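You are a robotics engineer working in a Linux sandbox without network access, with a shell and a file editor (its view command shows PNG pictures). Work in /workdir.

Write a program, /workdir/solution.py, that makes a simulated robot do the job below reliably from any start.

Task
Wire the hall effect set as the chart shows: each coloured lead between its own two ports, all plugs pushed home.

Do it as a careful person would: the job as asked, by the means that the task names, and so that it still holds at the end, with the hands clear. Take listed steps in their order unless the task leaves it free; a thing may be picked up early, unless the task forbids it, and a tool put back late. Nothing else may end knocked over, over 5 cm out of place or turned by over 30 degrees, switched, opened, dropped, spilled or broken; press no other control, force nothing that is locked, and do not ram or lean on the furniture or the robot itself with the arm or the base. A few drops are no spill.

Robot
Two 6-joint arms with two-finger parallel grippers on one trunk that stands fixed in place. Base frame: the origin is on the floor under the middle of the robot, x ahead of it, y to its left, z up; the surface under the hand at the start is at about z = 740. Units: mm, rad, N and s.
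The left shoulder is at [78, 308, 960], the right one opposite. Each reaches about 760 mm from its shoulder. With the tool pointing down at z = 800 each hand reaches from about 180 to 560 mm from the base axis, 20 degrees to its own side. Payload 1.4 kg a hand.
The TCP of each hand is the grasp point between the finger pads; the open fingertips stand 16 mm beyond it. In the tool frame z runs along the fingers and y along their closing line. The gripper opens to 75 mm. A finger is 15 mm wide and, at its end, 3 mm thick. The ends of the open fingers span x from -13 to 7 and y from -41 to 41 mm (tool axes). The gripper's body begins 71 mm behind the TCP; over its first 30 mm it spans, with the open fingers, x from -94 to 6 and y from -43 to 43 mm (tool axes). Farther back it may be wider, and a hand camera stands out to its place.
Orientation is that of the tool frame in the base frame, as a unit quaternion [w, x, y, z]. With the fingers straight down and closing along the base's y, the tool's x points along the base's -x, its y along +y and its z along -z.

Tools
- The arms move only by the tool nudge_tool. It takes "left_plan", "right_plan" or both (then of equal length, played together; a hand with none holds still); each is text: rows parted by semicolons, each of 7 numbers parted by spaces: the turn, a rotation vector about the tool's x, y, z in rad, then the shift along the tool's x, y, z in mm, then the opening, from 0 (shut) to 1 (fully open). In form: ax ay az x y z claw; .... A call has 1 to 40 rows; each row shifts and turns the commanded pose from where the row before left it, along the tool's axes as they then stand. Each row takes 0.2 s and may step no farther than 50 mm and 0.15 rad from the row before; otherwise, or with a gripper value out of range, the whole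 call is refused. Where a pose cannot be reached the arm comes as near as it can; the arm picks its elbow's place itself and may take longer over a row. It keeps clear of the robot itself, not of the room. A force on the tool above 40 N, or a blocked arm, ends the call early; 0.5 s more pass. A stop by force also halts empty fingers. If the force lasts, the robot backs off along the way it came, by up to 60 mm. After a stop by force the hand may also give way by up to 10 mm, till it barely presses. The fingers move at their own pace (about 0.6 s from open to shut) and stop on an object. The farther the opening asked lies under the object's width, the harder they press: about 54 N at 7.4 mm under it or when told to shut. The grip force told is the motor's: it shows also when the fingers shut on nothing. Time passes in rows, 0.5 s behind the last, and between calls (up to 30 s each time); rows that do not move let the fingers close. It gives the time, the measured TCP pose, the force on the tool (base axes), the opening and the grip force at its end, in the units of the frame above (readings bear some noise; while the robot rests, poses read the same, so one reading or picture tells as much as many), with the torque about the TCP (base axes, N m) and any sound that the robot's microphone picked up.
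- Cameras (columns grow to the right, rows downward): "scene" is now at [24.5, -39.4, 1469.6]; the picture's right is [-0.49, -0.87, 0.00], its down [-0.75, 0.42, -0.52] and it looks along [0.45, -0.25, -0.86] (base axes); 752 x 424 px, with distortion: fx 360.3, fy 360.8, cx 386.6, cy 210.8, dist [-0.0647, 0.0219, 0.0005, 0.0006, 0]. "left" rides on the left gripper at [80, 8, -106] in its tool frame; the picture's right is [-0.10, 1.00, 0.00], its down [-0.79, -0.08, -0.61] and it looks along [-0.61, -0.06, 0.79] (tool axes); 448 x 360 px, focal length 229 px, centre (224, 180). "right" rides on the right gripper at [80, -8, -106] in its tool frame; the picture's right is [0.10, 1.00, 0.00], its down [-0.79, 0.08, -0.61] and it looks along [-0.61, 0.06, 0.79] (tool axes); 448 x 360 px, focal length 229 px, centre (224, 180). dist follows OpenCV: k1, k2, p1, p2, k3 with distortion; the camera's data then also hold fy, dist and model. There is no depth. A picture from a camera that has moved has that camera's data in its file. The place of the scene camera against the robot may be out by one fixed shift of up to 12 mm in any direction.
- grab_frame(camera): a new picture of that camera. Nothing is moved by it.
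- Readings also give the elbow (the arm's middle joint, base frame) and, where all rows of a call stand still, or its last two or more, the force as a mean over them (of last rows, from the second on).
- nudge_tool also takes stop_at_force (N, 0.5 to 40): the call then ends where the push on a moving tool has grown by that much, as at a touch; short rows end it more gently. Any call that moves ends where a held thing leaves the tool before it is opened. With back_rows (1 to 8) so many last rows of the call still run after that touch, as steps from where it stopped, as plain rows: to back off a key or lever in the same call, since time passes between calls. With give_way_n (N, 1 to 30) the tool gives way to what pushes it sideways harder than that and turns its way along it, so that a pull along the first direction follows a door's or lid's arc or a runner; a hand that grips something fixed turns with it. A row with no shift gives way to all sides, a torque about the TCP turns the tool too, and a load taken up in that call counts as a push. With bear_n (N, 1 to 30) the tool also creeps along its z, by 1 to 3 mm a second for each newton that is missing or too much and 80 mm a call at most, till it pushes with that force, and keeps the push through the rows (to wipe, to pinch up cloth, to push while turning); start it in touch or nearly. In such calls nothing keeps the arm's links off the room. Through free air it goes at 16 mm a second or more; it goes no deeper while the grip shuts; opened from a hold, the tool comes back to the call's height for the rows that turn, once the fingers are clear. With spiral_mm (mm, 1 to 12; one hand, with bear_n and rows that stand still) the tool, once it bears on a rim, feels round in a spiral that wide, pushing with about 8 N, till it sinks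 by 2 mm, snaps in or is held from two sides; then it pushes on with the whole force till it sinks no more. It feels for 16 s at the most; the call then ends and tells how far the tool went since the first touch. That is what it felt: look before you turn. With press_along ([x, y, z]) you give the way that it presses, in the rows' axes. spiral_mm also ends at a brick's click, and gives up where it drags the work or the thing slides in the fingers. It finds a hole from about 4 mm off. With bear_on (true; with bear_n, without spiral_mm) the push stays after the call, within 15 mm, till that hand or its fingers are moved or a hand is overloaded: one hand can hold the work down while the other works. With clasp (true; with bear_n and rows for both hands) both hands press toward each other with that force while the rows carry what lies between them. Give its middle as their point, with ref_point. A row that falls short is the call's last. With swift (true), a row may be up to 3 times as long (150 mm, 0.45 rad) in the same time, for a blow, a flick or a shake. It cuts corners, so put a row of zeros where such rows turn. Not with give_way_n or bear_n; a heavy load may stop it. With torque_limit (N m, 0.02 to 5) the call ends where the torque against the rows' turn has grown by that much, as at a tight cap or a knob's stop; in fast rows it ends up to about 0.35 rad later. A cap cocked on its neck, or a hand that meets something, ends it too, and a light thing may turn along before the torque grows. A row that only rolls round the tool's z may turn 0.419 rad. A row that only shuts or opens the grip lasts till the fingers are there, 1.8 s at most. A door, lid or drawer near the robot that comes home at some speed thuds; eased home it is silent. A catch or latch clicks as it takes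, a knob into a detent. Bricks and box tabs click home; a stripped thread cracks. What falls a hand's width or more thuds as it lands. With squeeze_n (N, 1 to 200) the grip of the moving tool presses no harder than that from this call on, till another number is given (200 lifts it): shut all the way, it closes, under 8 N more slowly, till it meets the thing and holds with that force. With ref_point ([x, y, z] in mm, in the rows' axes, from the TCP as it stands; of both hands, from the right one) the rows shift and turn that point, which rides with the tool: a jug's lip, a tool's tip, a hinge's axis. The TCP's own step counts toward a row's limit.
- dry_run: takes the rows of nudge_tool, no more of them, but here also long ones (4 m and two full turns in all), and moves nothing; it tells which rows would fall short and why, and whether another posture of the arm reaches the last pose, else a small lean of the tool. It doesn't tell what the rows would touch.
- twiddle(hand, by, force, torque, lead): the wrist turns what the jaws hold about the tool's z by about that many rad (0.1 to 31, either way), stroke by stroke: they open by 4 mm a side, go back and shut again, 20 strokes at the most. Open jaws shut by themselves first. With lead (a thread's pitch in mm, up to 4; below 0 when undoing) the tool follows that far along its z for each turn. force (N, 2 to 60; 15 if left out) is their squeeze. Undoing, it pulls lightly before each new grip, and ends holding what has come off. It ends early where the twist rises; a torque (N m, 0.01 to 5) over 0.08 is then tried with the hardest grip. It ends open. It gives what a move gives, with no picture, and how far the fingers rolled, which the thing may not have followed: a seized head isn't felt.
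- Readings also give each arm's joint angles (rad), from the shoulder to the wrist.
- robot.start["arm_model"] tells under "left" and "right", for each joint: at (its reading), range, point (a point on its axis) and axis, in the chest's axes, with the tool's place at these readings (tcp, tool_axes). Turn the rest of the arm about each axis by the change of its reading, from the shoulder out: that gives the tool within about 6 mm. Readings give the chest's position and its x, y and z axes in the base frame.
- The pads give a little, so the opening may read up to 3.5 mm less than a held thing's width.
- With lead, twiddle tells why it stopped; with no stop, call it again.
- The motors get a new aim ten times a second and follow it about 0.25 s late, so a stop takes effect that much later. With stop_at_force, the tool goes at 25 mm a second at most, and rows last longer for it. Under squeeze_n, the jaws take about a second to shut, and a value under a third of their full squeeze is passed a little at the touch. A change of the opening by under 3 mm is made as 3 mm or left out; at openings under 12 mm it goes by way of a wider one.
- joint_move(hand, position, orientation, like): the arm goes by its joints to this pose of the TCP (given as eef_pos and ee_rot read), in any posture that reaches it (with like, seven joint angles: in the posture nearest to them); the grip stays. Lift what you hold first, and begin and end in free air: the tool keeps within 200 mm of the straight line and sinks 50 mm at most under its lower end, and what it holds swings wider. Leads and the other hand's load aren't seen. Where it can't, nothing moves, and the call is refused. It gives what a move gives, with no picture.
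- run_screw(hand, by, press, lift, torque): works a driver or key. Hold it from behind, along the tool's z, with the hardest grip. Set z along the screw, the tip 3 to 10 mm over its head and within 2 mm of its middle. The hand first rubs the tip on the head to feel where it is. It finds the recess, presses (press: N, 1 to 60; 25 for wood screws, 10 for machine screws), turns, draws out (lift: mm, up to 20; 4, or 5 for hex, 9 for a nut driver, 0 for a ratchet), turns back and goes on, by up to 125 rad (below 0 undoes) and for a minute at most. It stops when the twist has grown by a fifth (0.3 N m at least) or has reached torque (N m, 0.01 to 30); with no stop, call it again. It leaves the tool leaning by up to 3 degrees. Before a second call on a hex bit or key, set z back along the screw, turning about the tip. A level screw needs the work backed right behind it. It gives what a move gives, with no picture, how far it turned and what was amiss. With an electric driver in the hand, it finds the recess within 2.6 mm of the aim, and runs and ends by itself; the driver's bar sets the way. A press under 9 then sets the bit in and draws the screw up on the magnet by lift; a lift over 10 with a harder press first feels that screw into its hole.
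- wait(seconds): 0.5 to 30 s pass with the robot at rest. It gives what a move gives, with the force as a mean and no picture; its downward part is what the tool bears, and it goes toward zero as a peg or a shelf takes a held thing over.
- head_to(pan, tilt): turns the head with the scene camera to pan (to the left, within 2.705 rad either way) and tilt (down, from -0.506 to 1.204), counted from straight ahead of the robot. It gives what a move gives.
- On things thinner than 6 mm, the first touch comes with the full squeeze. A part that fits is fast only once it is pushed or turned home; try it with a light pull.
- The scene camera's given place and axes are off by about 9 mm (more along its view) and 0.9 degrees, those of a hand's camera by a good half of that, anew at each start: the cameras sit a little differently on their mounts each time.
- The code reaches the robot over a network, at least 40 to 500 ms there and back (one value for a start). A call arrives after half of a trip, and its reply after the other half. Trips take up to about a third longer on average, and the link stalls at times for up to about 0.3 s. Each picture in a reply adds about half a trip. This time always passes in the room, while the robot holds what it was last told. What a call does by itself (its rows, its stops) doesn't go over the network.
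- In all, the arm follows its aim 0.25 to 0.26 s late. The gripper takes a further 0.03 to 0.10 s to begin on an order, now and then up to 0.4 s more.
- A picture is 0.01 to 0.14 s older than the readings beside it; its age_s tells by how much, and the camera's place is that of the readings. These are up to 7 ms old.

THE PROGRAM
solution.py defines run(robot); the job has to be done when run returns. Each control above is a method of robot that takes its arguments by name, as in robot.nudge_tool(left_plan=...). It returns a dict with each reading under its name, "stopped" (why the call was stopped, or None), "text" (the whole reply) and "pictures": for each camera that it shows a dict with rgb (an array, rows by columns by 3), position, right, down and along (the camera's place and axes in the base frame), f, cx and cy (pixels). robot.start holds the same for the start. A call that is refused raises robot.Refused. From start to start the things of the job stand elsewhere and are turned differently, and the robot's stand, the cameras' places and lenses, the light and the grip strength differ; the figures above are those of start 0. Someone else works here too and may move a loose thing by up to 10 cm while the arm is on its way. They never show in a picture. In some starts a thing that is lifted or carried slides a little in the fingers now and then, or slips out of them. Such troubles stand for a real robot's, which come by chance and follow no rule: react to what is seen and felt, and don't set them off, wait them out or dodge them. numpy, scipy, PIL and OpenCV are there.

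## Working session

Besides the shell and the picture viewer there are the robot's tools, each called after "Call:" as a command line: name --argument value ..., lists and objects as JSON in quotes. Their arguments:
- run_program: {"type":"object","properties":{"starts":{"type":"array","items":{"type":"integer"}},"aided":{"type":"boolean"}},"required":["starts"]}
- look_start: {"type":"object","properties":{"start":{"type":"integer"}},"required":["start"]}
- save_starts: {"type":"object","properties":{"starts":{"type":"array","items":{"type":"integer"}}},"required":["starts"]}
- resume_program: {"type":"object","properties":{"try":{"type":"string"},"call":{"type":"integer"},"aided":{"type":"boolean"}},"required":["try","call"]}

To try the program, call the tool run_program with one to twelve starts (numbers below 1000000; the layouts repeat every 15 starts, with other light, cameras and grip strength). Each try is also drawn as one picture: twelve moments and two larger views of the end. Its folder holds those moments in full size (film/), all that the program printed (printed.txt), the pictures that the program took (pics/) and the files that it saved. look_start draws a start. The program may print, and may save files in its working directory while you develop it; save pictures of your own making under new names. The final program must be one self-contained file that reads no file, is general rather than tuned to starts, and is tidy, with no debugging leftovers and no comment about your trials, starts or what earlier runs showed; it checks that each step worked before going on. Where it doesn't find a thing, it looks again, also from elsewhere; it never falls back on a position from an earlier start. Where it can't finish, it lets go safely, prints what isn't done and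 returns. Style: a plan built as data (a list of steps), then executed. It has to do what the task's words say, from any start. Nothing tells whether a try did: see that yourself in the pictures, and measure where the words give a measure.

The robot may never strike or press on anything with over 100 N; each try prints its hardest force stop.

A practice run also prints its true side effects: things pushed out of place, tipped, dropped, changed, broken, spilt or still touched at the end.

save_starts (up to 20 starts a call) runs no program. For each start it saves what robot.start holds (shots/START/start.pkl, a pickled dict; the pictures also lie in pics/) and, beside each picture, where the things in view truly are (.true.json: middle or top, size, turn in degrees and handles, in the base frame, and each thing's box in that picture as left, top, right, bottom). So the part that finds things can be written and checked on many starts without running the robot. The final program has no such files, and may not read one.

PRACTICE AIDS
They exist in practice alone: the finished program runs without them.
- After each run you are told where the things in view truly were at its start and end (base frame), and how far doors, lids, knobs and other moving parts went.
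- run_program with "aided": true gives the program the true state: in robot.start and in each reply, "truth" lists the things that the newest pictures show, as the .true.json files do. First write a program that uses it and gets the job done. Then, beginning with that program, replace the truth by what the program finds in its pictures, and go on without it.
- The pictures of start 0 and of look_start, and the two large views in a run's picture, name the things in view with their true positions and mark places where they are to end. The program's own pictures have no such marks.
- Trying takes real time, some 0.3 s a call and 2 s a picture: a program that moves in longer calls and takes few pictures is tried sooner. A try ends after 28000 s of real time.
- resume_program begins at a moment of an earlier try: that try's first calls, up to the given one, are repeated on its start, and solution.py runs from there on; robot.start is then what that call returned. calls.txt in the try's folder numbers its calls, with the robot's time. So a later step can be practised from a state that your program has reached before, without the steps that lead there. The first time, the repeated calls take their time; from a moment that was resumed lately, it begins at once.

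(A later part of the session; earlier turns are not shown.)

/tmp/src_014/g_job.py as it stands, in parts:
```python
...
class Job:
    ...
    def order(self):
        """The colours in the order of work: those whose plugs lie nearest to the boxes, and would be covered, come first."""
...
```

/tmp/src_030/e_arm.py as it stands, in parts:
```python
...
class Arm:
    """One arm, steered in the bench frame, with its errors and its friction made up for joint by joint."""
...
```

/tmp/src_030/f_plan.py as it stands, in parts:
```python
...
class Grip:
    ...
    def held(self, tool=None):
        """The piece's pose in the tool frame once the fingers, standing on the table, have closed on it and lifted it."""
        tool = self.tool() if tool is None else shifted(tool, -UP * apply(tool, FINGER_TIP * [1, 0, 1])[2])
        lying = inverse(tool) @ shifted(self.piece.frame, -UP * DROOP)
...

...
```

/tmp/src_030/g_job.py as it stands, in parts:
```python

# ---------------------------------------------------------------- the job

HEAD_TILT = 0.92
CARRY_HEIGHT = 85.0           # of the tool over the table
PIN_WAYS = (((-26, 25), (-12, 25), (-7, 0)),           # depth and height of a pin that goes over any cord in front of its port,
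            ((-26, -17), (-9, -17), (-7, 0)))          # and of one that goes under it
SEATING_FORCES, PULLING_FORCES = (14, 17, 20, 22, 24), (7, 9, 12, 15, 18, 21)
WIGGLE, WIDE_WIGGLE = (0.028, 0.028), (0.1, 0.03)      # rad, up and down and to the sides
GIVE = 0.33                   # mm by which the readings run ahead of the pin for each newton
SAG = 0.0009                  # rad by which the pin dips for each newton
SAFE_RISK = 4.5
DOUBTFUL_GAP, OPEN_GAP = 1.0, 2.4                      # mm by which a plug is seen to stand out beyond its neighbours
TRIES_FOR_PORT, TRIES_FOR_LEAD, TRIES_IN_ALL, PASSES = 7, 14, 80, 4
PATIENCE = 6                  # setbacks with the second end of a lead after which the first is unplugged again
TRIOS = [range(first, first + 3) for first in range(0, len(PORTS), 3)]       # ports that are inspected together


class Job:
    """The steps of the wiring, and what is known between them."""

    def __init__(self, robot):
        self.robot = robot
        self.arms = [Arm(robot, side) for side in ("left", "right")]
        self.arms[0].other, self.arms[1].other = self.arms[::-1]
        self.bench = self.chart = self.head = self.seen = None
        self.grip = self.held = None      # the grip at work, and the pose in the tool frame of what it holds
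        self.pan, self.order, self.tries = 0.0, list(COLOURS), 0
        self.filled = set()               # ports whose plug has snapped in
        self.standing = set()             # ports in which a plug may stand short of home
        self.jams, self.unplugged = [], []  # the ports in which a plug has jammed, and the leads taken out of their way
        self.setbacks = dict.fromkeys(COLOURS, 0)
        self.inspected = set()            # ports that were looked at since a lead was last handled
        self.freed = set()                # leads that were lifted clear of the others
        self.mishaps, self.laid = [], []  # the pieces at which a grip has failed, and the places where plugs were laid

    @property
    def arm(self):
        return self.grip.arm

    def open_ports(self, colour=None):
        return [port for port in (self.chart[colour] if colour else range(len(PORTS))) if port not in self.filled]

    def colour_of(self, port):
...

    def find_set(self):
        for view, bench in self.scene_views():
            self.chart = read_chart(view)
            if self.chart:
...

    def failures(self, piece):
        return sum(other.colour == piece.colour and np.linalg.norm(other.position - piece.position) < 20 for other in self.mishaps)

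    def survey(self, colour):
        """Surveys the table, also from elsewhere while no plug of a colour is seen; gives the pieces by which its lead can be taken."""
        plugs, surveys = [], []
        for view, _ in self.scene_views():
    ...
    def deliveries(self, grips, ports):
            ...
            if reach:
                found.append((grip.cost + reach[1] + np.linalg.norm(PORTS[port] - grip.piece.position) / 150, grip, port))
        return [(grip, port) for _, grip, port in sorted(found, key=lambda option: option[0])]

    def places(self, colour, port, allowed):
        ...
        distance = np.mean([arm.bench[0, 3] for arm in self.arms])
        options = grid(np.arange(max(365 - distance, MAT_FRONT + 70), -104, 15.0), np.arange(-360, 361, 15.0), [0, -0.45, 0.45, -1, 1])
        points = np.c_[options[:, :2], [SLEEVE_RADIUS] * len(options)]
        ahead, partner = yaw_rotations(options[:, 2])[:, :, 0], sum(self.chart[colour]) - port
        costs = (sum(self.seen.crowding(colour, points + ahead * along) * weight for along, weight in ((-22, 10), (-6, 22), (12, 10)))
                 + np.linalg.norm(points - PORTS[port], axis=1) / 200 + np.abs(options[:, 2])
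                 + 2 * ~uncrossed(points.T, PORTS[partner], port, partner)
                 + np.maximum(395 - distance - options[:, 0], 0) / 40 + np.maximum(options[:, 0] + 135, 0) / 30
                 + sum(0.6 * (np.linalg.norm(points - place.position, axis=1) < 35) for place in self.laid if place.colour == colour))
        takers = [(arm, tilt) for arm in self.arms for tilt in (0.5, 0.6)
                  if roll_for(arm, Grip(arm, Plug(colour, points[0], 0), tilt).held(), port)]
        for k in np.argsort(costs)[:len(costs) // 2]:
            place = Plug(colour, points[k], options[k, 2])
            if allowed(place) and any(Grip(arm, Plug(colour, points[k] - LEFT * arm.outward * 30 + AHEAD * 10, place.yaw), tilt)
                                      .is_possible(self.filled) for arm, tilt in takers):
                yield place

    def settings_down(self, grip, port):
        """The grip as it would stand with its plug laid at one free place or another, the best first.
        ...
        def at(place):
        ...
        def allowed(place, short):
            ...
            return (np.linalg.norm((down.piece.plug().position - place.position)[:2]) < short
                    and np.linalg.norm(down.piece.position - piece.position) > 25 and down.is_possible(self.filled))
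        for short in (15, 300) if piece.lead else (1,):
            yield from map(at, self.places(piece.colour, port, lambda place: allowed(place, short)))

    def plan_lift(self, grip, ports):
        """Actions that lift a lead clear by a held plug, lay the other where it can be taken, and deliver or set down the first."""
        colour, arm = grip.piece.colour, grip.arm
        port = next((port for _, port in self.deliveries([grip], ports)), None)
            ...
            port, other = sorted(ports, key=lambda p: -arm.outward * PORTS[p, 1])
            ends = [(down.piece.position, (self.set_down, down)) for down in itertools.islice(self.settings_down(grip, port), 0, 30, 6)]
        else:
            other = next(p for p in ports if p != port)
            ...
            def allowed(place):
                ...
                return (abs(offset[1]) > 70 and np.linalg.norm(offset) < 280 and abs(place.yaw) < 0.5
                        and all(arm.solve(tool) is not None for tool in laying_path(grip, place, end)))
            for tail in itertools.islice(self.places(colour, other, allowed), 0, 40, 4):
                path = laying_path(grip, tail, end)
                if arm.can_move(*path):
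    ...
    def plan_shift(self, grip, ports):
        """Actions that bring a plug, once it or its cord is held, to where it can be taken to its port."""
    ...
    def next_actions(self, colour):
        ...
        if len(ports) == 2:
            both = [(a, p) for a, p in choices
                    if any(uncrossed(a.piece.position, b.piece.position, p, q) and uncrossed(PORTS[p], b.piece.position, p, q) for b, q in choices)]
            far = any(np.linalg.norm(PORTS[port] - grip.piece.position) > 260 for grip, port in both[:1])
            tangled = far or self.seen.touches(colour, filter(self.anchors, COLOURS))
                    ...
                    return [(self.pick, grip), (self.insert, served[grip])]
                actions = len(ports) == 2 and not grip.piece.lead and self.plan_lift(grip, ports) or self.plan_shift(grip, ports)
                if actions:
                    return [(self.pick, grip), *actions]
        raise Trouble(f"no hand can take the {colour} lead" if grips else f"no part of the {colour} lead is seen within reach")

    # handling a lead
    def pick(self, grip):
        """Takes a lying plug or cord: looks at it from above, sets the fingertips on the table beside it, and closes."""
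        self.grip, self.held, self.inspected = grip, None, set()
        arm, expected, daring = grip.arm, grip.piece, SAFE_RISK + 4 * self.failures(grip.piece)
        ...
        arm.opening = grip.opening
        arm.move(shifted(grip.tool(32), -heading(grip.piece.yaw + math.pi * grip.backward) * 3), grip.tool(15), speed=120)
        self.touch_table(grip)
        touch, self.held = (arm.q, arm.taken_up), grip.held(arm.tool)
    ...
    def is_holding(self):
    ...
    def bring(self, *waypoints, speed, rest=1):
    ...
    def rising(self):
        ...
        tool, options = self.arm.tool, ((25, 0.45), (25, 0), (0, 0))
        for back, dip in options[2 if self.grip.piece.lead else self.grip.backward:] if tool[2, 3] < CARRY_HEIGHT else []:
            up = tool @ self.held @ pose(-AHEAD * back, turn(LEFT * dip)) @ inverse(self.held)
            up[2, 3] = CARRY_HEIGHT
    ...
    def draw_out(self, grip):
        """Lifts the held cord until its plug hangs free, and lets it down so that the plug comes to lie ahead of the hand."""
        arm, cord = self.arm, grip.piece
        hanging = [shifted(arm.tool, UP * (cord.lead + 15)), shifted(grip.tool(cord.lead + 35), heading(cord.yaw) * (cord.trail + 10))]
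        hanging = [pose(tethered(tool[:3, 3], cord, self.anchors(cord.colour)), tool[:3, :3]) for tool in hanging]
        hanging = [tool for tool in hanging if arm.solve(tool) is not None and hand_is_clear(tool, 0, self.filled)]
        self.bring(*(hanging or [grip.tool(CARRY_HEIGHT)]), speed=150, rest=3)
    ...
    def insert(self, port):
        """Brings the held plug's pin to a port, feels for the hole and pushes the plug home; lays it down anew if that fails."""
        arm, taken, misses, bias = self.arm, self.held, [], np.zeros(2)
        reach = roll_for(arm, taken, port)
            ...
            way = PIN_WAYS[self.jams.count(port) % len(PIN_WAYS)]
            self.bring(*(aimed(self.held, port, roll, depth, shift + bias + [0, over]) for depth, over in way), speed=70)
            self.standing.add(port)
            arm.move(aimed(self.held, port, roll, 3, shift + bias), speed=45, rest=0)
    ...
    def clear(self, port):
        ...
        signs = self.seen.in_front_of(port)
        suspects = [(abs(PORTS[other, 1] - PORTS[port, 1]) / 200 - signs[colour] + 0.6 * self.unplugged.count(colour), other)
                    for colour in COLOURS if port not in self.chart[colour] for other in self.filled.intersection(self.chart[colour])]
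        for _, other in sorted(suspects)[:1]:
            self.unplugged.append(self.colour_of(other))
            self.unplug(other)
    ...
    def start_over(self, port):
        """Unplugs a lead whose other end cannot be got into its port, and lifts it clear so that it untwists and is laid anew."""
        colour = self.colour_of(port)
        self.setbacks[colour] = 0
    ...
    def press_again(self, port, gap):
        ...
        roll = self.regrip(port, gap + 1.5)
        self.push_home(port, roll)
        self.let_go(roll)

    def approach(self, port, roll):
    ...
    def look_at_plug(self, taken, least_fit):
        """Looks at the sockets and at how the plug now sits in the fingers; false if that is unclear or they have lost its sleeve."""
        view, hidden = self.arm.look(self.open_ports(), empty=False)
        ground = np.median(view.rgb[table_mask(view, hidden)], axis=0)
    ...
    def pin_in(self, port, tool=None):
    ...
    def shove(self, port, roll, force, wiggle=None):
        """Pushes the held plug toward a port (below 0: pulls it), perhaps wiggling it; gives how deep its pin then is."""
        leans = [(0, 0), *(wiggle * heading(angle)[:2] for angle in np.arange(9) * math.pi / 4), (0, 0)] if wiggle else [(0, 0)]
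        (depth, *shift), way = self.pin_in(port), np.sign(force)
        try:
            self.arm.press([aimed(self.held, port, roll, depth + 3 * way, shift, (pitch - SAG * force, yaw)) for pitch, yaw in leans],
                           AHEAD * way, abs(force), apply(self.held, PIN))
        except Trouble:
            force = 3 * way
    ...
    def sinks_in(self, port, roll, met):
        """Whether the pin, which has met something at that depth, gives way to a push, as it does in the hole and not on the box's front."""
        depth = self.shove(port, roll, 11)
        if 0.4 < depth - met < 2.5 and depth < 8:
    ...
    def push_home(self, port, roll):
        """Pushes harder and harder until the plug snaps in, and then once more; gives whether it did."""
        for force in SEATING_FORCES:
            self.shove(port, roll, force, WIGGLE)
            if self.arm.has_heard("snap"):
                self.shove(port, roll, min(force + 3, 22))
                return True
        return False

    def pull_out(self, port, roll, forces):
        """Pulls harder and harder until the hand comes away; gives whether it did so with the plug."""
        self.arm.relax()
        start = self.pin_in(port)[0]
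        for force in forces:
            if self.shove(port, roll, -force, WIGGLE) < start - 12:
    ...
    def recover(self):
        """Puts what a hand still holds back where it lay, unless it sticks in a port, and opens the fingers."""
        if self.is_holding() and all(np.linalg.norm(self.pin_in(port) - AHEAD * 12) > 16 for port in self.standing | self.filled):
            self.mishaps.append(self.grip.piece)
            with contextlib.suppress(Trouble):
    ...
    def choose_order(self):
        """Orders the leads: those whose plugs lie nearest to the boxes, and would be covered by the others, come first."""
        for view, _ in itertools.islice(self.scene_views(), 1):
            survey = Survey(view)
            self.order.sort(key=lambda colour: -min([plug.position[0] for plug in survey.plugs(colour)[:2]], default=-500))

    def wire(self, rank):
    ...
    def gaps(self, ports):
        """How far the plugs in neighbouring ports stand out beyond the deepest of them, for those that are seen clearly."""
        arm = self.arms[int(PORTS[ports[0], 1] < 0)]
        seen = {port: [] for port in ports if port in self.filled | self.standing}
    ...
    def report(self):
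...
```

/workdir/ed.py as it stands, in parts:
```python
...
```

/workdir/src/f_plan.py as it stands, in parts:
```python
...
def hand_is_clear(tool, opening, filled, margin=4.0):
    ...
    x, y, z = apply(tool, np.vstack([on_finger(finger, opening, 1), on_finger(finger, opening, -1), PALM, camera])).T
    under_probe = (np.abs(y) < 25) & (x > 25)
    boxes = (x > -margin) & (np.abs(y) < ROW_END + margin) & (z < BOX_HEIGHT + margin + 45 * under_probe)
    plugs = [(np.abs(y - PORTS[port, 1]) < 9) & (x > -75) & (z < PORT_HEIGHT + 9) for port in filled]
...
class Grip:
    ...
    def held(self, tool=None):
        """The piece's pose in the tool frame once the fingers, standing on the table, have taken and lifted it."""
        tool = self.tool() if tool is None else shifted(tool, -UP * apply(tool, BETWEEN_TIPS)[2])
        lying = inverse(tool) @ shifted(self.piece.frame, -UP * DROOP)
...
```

View /workdir/start0/pics/000_scene.png

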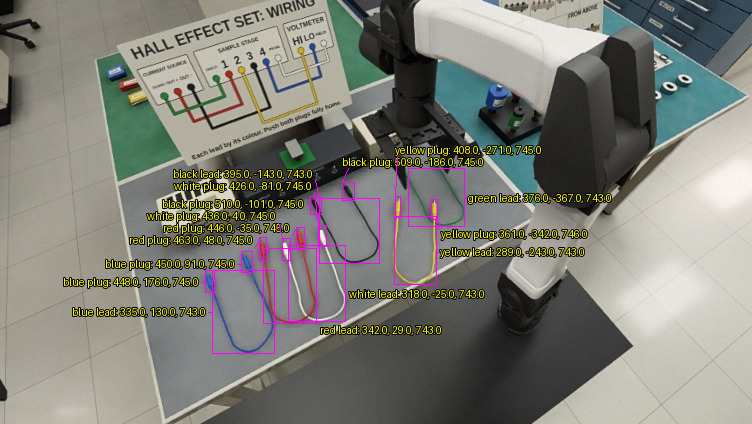

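```bash
cd /workdir; cat > /tmp/t2.py <<'EOF'
import sys; sys.path.insert(0, '/workdir')
from ed import edit
edit('src/f_plan.py', '''    under_probe = (np.abs(y) < 25) & (x > 25)
''', '''    sample_card = 45 * ((np.abs(y) < 25) & (x > 25))
''', '''margin + 45 * under_probe)''', '''margin + sample_card)''')
s = open('src/g_job.py').read()
head = s[:s.index('    @property\n    def arm')]
s = s.replace(head, '''

# ---------------------------------------------------------------- the job

HEAD_TILT = 0.92
CARRY_HEIGHT = 85.0                           # of the tool over the table
SEATING_FORCES, PULLING_FORCES = (14, 17, 20, 22, 24), (7, 9, 12, 15, 18, 21)
WIGGLE, WIDE_WIGGLE = (0.028, 0.028), (0.1, 0.03)      # up and down, and to the sides
GIVE = 0.33                                   # mm by which the readings run ahead of the pin for each newton
SAG = 0.0009                                  # rad by which the pin dips for each newton
SAFE_RISK = 4.5                               # of pinching another cord along with a plug
DOUBTFUL_GAP, OPEN_GAP = 1.0, 2.4             # by which a plug is seen to stand out beyond its neighbours
TRIES_FOR_PORT, TRIES_FOR_LEAD, TRIES_IN_ALL = 7, 14, 80
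PATIENCE = 6                                  # setbacks with a lead's second end after which the first is unplugged
TRIOS = [range(first, first + 3) for first in range(0, len(PORTS), 3)]       # ports that are inspected together

# Depths and heights of a pin on its way to a port: over any cord that lies in front of it, and under such a cord.
PIN_WAYS = (((-26, 25), (-12, 25), (-7, 0)), ((-26, -17), (-9, -17), (-7, 0)))


class Job:
    """The steps of the wiring, and what is known between them."""

    def __init__(self, robot):
        self.robot = robot
        self.arms = [Arm(robot, side) for side in ("left", "right")]
        self.arms[0].other, self.arms[1].other = self.arms[::-1]
        self.bench = self.chart = self.head = self.seen = None
        self.pan, self.order, self.tries = 0.0, list(COLOURS), 0
        self.grip = self.held = None          # the grip at work, and the pose in the tool frame of what it holds
        self.filled = set()                   # ports whose plug has snapped in
        self.standing = set()                 # ports in which a plug may stand short of home
        self.inspected = set()                # ports that were looked at since a lead was last handled
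        self.freed = set()                    # leads that were lifted clear of the others
        self.jams = []                        # ports in which a plug has jammed
        self.unplugged = []                   # leads that were taken out of the way of such ports
        self.mishaps = []                     # pieces at which a grip has failed
        self.laid = []                        # places where plugs were laid
        self.setbacks = dict.fromkeys(COLOURS, 0)        # failures with each lead's second end

''')
open('src/g_job.py', 'w').write(s)
edit('src/g_job.py',
'''        return sum(other.colour == piece.colour and np.linalg.norm(other.position - piece.position) < 20 for other in self.mishaps)
''', '''        return sum(other.colour == piece.colour and np.linalg.norm(other.position - piece.position) < 20
                   for other in self.mishaps)
''',
'''        """Surveys the table, also from elsewhere while no plug of a colour is seen; gives the pieces by which its lead can be taken."""
''', '''        """The pieces by which a lead can be taken; looks also from elsewhere while none of its plugs is seen."""
''',
'''                found.append((grip.cost + reach[1] + np.linalg.norm(PORTS[port] - grip.piece.position) / 150, grip, port))
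''', '''                distance = np.linalg.norm(PORTS[port] - grip.piece.position)
                found.append((grip.cost + reach[1] + distance / 150, grip, port))
''',
'''        options = grid(np.arange(max(365 - distance, MAT_FRONT + 70), -104, 15.0), np.arange(-360, 361, 15.0), [0, -0.45, 0.45, -1, 1])
''', '''        nearest = max(365 - distance, MAT_FRONT + 70)
        options = grid(np.arange(nearest, -104, 15.0), np.arange(-360, 361, 15.0), [0, -0.45, 0.45, -1, 1])
''',
'''        costs = (sum(self.seen.crowding(colour, points + ahead * along) * weight for along, weight in ((-22, 10), (-6, 22), (12, 10)))
                 + np.linalg.norm(points - PORTS[port], axis=1) / 200 + np.abs(options[:, 2])
''', '''        crowding = sum(self.seen.crowding(colour, points + ahead * along) * weight
                       for along, weight in ((-22, 10), (-6, 22), (12, 10)))
        tried = sum(0.6 * (np.linalg.norm(points - place.position, axis=1) < 35)
                    for place in self.laid if place.colour == colour)
        costs = (crowding + np.linalg.norm(points - PORTS[port], axis=1) / 200 + np.abs(options[:, 2])
''',
'''np.maximum(options[:, 0] + 135, 0) / 30
                 + sum(0.6 * (np.linalg.norm(points - place.position, axis=1) < 35) for place in self.laid if place.colour == colour))
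''', '''np.maximum(options[:, 0] + 135, 0) / 30 + tried)
''',
'''        for k in np.argsort(costs)[:len(costs) // 2]:
            place = Plug(colour, points[k], options[k, 2])
            if allowed(place) and any(Grip(arm, Plug(colour, points[k] - LEFT * arm.outward * 30 + AHEAD * 10, place.yaw), tilt)
                                      .is_possible(self.filled) for arm, tilt in takers):
                yield place
''', '''
        def is_in_easy_reach(place, arm, tilt):
            farther = place.at(place.position - LEFT * arm.outward * 30 + AHEAD * 10)
            return Grip(arm, farther, tilt).is_possible(self.filled)

        for k in np.argsort(costs)[:len(costs) // 2]:
            place = Plug(colour, points[k], options[k, 2])
            if allowed(place) and any(is_in_easy_reach(place, arm, tilt) for arm, tilt in takers):
                yield place
''',
'''and down.is_possible(self.filled))
        for short''', '''and down.is_possible(self.filled))

        for short''',
'''        """Actions that lift a lead clear by a held plug, lay the other where it can be taken, and deliver or set down the first."""
''', '''        """Actions that lift a lead clear by one plug, lay the other in reach, and deliver or set down the first."""
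''',
'''            ends = [(down.piece.position, (self.set_down, down)) for down in itertools.islice(self.settings_down(grip, port), 0, 30, 6)]
''', '''            downs = itertools.islice(self.settings_down(grip, port), 0, 30, 6)
            ends = [(down.piece.position, (self.set_down, down)) for down in downs]
''',
'''                        and all(arm.solve(tool) is not None for tool in laying_path(grip, place, end)))
''', '''                        and all(arm.solve(tool) is not None for tool in laying_path(grip, place, end)))

''',
'''            both = [(a, p) for a, p in choices
                    if any(uncrossed(a.piece.position, b.piece.position, p, q) and uncrossed(PORTS[p], b.piece.position, p, q) for b, q in choices)]
''', '''            both = [(first, port) for first, port in choices
                    if any(uncrossed(first.piece.position, second.piece.position, port, partner)
                           and uncrossed(PORTS[port], second.piece.position, port, partner)
                           for second, partner in choices)]
''',
'''                actions = len(ports) == 2 and not grip.piece.lead and self.plan_lift(grip, ports) or self.plan_shift(grip, ports)
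''', '''                can_lift = len(ports) == 2 and not grip.piece.lead
                actions = (can_lift and self.plan_lift(grip, ports)) or self.plan_shift(grip, ports)
''',
'''        raise Trouble(f"no hand can take the {colour} lead" if grips else f"no part of the {colour} lead is seen within reach")
''', '''        raise Trouble("no hand can take it" if grips else "no part of it is seen within reach")
''',
'''        """Takes a lying plug or cord: looks at it from above, sets the fingertips on the table beside it, and closes."""
''', '''        """Takes a lying plug or cord: looks at it from above, sets the fingertips on the table beside it, closes."""
''',
'''        arm.move(shifted(grip.tool(32), -heading(grip.piece.yaw + math.pi * grip.backward) * 3), grip.tool(15), speed=120)
''', '''        forward = heading(grip.piece.yaw + math.pi * grip.backward)
        arm.move(shifted(grip.tool(32), -forward * 3), grip.tool(15), speed=120)
''',
'''FINGER_TIP * [1, 0, 1])''', '''BETWEEN_TIPS)''',
'''        for back, dip in options[2 if self.grip.piece.lead else self.grip.backward:] if tool[2, 3] < CARRY_HEIGHT else []:
''', '''        if tool[2, 3] >= CARRY_HEIGHT:
            return []
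        for back, dip in options[2 if self.grip.piece.lead else self.grip.backward:]:
''',
'''        """Lifts the held cord until its plug hangs free, and lets it down so that the plug comes to lie ahead of the hand."""
''', '''        """Lifts the held cord until its plug hangs free, and lets it down so that the plug lies ahead of the hand."""
''',
'''        hanging = [shifted(arm.tool, UP * (cord.lead + 15)), shifted(grip.tool(cord.lead + 35), heading(cord.yaw) * (cord.trail + 10))]
''', '''        hanging = [shifted(arm.tool, UP * (cord.lead + 15)),
                   shifted(grip.tool(cord.lead + 35), heading(cord.yaw) * (cord.trail + 10))]
''',
'''        """Brings the held plug's pin to a port, feels for the hole and pushes the plug home; lays it down anew if that fails."""
''', '''        """Brings the held plug to a port, feels for the hole and pushes it home; lays it down anew if that fails."""
''',
'''            self.bring(*(aimed(self.held, port, roll, depth, shift + bias + [0, over]) for depth, over in way), speed=70)
''', '''            way_in = [aimed(self.held, port, roll, depth, shift + bias + [0, over]) for depth, over in way]
            self.bring(*way_in, speed=70)
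''',
'''        suspects = [(abs(PORTS[other, 1] - PORTS[port, 1]) / 200 - signs[colour] + 0.6 * self.unplugged.count(colour), other)
                    for colour in COLOURS if port not in self.chart[colour] for other in self.filled.intersection(self.chart[colour])]
        for _, other in sorted(suspects)[:1]:
''', '''
        def unlikeliness(other):
            colour = self.colour_of(other)
            return abs(PORTS[other, 1] - PORTS[port, 1]) / 200 - signs[colour] + 0.6 * self.unplugged.count(colour)

        suspects = self.filled.difference(self.chart[self.colour_of(port)])
        if suspects:
            other = min(suspects, key=unlikeliness)
''',
'''        """Unplugs a lead whose other end cannot be got into its port, and lifts it clear so that it untwists and is laid anew."""
''', '''        """Unplugs a lead whose other end cannot be got in, and lifts it clear so that it untwists and lies anew."""
''',
'''        """Looks at the sockets and at how the plug now sits in the fingers; false if that is unclear or they have lost its sleeve."""
''', '''        """Looks at the sockets and at how the plug sits in the fingers; false if it sits unclearly or has slid."""
''',
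'''        """Pushes the held plug toward a port (below 0: pulls it), perhaps wiggling it; gives how deep its pin then is."""
        leans = [(0, 0), *(wiggle * heading(angle)[:2] for angle in np.arange(9) * math.pi / 4), (0, 0)] if wiggle else [(0, 0)]
        (depth, *shift), way = self.pin_in(port), np.sign(force)
        try:
            self.arm.press([aimed(self.held, port, roll, depth + 3 * way, shift, (pitch - SAG * force, yaw)) for pitch, yaw in leans],
                           AHEAD * way, abs(force), apply(self.held, PIN))
''', '''        """Pushes the held plug toward a port (below 0: pulls it), perhaps wiggling it; gives the pin's depth."""
        leans = [(0, 0)]
        if wiggle:
            leans += [*(wiggle * heading(angle)[:2] for angle in np.arange(9) * math.pi / 4), (0, 0)]
        (depth, *shift), way = self.pin_in(port), np.sign(force)
        tools = [aimed(self.held, port, roll, depth + 3 * way, shift, (dip - SAG * force, yaw)) for dip, yaw in leans]
        try:
            self.arm.press(tools, AHEAD * way, abs(force), apply(self.held, PIN))
''',
'''        """Whether the pin, which has met something at that depth, gives way to a push, as it does in the hole and not on the box's front."""
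''', '''        """Whether the pin, which met something at that depth, gives way to a push, as it does only in the hole."""
''',
'''        if self.is_holding() and all(np.linalg.norm(self.pin_in(port) - AHEAD * 12) > 16 for port in self.standing | self.filled):
''', '''        taken = self.standing | self.filled
        if self.is_holding() and all(np.linalg.norm(self.pin_in(port) - AHEAD * 12) > 16 for port in taken):
''',
'''        """Orders the leads: those whose plugs lie nearest to the boxes, and would be covered by the others, come first."""
''', '''        """Puts first the leads whose plugs lie nearest to the boxes, where the others would cover them."""
''',
'''            self.order.sort(key=lambda colour: -min([plug.position[0] for plug in survey.plugs(colour)[:2]], default=-500))
''', '''            nearness = {colour: min([plug.position[0] for plug in survey.plugs(colour)[:2]], default=-500)
                        for colour in COLOURS}
            self.order.sort(key=nearness.get, reverse=True)
''',
'''        """How far the plugs in neighbouring ports stand out beyond the deepest of them, for those that are seen clearly."""
''', '''        """How far the plugs in neighbouring ports stand out beyond the deepest of them, where that is seen clearly."""
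''',
'''    def find_set(self):
''', '''    def find_set(self):
        """Finds the boxes and reads the chart."""
''',
'''    def failures(self, piece):
''', '''    def failures(self, piece):
        """How often a grip has failed at a piece."""
''')
open('src/h_run.py', 'w').write('''

# ---------------------------------------------------------------- the plan

PASSES = 4
Step = collections.namedtuple("Step", "name action arguments is_vital", defaults=((), False))


def make_plan(job):
    """The job as a list of steps. Wiring and inspecting are repeated; they do nothing where all is well."""
    plan = [Step("find the set and read its chart", job.find_set, is_vital=True)]
    plan += [Step(f"calibrate the {arm.side} arm", job.calibrate, (arm,), is_vital=True) for arm in job.arms]
    plan += [Step("choose the order of the leads", job.choose_order)]
    for _ in range(PASSES):
        plan += [Step(f"wire lead {rank + 1}", job.wire, (rank,)) for rank in range(len(COLOURS))]
        plan += [Step(f"inspect the plugs from port {PORT_NAMES[trio[0]]} on", job.inspect, (trio,)) for trio in TRIOS]
    return plan


def perform(job, step):
    """Carries out a step, and if it fails, lets go safely and tries once more; gives whether it worked."""
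    for _ in range(2):
        try:
            step.action(*step.arguments)
            return True
        except Exception as trouble:
            print(f"Could not {step.name}: {trouble!r}")
            with contextlib.suppress(Trouble, job.robot.Refused):
                job.recover()
    return False


def run(robot):
    job = Job(robot)
    for step in make_plan(job):
        if not perform(job, step) and step.is_vital:
            break
    perform(job, Step("take the hands clear", job.park))
    job.report()
''')
EOF
python3 /tmp/t2.py; awk 'length>120 {print FILENAME":"FNR":"length": "$0}' src/*.py | sed 's/^src\///'; time (for s in 64 65 68 73; do OMP_NUM_THREADS=1 OPENBLAS_NUM_THREADS=1 python3 same.py 030_$s | tail -2 & done; wait)
```

```text
blue lead: the blue plug at -147, 79, turned 53 lies too close to another cord
030_64 calls 516 of 517 worst 0
white lead: the plug stands in port PROBE short of home
030_68 calls 503 of 504 worst 0
green lead: the plug stands in port GUARD short of home
030_65 calls 558 of 559 worst 0
yellow lead: the yellow plug at -121, -28, turned 31 lies too close to another cord
030_73 calls 514 of 515 worst 0
real	1m44.728s
user	3m20.509s
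sys	0m1.868s
```

```bash
cd /workdir; cp -r src keep/src_tidy; grep -h '^    home' runs/02[5-9]_*/printed.txt runs/030_*/printed.txt | python3 -c "
import sys,re
n=0
for l in sys.stdin:
    n+=1
    s=re.findall(r'(\d+):(-?[\d.]+)(!?)',l)
    if any(float(d)>19.5 and not b for f,d,b in s): print(l.strip())
print(n)"; grep -B3 -A12 'UNSEATED' runs/030_start65/printed.txt | cut -c1-220 | head -60
```

```text
home 14:14.7(-4) 17:16.8(-4) 20:19.6(-2) 22:19.4(-2) 24:19.4(-2) UNSEATED
home 14:23.4(4) 17:23.8(4) 20:24.4(5) 22:25.3(6) 24:24.9(5) UNSEATED
home 14:23.6(5) 17:23.7(5) 20:24.3(6) 22:24.5(6) 24:24.3(6) UNSEATED
617
[256 #165] insert 8
    try PROBE #167 fit 0.35 pitch -3 pin [3.2 1.  3.3] sock 3 roll 0.0 touch [ 0.8  0.7 -1.2] ([523.0, -222.0, 771.0], -103.0, 146) 3:10.8(-9) 11:18.9(1) IN
    180 stopped in row 8 (right hand): the force on the tool passed its limit at 40 N (the readings are from
    home 14:23.4(4) 17:23.8(4) 20:24.4(5) 22:25.3(6) 24:24.9(5) UNSEATED
    pull -3:8.9(-13) OUT ([531.0, -222.0, 775.0], -103.0, 172)
    try PROBE #187 fit 0.33 pitch -2 pin [2.  0.4 4.7] sock 3 roll 0.0 touch [ 1.3 -0.3  0.8] ([525.0, -223.0, 773.0], -103.0, 174) 3:11.0(-7) 11:23.9(6) IN
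    200 stopped in row 7 (right hand): the force on the tool passed its limit at 40 N (the readings are from
    home 14:23.6(5) 17:23.7(5) 20:24.3(6) 22:24.5(6) 24:24.3(6) UNSEATED
    pull -3:2.6(-18) OUT ([524.0, -228.0, 774.0], -102.0, 172)
    look #207 fit 0.35 pitch -1 pin [2.2 0.4 5.4] sock 3 ([497.0, -222.0, 773.0], -102.0, 177) 9.7
[329 #207] set_down right white plug at -143, -105, turned 0 tilt 0.5 back False cost 1.5
white lead: the plug did not go into port PROBE as it was held
[341 #216] pick right white plug at -85, -214, turned -23 tilt 0.5 back False cost 0.9
[354 #223] insert 11
    try FIELD #226 fit 0.46 pitch -1 pin [ 0.7  0.8 -0.8] sock 2 roll 0.0 touch [-0.2 -0.4 -1.3] ([527.0, -401.0, 773.0], 89.0, 90) 3:2.8(-12) 11:7.8(-6) IN
    home 14:14.8!(0) 17:13.9!(0)
[377 #240] pick right white plug at -174, -212, turned -163 tilt 0.5 back True cost 2.4
white lead: the white plug at -174, -212, turned -163 is not there
[387 #246] pick right white cord at -163, -279, turned 1 tilt 0.25 back False cost 7.5 lead 60 plug [-109. -279.]
    held risk 0.6 width 1.4
--
    try GUARD #364 fit 0.53 pitch -0 pin [-0.  -0.1 -0. ] sock 0 roll 0.0 touch [ 2.7  0.9 -1.5]  3:3.5 11:8.8 IN
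    373 stopped in row 15 (left hand): the force on the tool passed its limit at 40 N (the readings are from
    377 stopped in row 7 (left hand): the force on the tool passed its limit at 40 N (the readings are from 
    home 14:12.2 17:13.4 20:13.0 22:13.4 24:13.5 UNSEATED
    pull -3:13.8 STAYS 
green lead: the plug stands in port GUARD short of home
[618 #383] reseat 0
    home 14:14.8 17:17.0! 20:16.2!
[647 #399] pick left blue plug at -167, 397, turned 5 tilt 0.7 back False cost 2.0
[660 #406] lift_out [-144.57    5.96  465.  ]
[671 #409] insert 7
    try 4 #411 fit 0.54 pitch 1 pin [-0.5 -1.   1.4] sock 3 roll 0.55 touch [-4.8 -1.2  1.8] ([528.0, -178.0, 776.0], -89.0, 89) 3:-4.7(-15) 11:0.4(-10) IN
    home 14:5.4(-5) 17:10.1!(0) 20:13.1!(0)
[700 #426] pick right blue plug at -242, 2, turned 138 tilt 0.4 back False cost 5.7
    held risk 2.0 width 9.4
[715 #433] insert 10
--
    gaps #512 GUARD -0.14 OUT+ 0.68 OUT- 0.91
    gaps #519 SHIELD -0.15 1 0.84 2 1.58
[857 #519] press_again 5
    home 14:13.1(0) 17:12.9(0) 20:12.7(0) 22:12.8(0) 24:12.6(0) UNSEATED
    gaps #543 SHIELD -0.23 1 0.23 2 1.47
    gaps #550 3 -0.26 4 -0.12 PROBE 0.38
    gaps #557 HI 0.08 LO -0.38 FIELD 0.30
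                                                                                                                                                                                                                            
FILLED 12 time 936 calls 559
```

```bash
cd /workdir; cat > /tmp/t3.py <<'EOF'
import sys; sys.path.insert(0, '/workdir')
from ed import edit
edit('src/g_job.py',
'''DOUBTFUL_GAP, OPEN_GAP = 1.0, 2.4 ''', '''DOUBTFUL_GAP, OPEN_GAP = 0.8, 2.4 ''',
'''        self.push_home(port, roll)
        self.let_go(roll)
''', '''        for force in SEATING_FORCES[:3]:
            self.shove(port, roll, force, WIGGLE)
        self.let_go(roll)
''',
'''        """Pushes harder and harder until the plug snaps in, and then once more; gives whether it did."""
        for force in SEATING_FORCES:
            self.shove(port, roll, force, WIGGLE)
            if self.arm.has_heard("snap"):
                self.shove(port, roll, min(force + 3, 22))
                return True
        return False
''', '''        """Pushes harder and harder until the plug snaps in, and then once more; gives whether it did.

        A hand that goes on beyond home without a snap has lost its hold, and stops.
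        """
        for force in SEATING_FORCES:
            depth = self.shove(port, roll, force, WIGGLE)
            if self.arm.has_heard("snap"):
                self.shove(port, roll, min(force + 3, 22))
                return True
            if depth > PIN_DEPTH + 6:
                break
        return False
''')
EOF
python3 /tmp/t3.py; cat src/*.py > solution.py; python3 -m py_compile solution.py && echo ok; rm -rf /tmp/src_031 keep/src_031; cp -r src /tmp/src_031; cp -r src keep/src_031; wc solution.py; grep -n -i -E 'truth|open\(|pickle|debug|trial|start [0-9]' solution.py; python3 - <<'EOF'
import ast,re
s=open('/workdir/solution.py').read(); t=ast.parse(s)
names=set()
for n in ast.walk(t):
    if isinstance(n,(ast.FunctionDef,ast.ClassDef)): names.add(n.name)
for n in t.body:
    if isinstance(n,ast.Assign):
        for x in n.targets:
            for y in ast.walk(x):
                if isinstance(y,ast.Name): names.add(y.id)
for n in sorted(names):
    if len(re.findall(r'\b'+n+r'\b',s))<2: print('unused',n)
for a in sorted(set(re.findall(r'self\.(\w+)',s))):
    if len(re.findall(r'\.'+a+r'\b',s))<2 and a not in names: print('attr once',a)
EOF
```

```text
ok
  1950  12189 100174 solution.py
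unused __repr__
```

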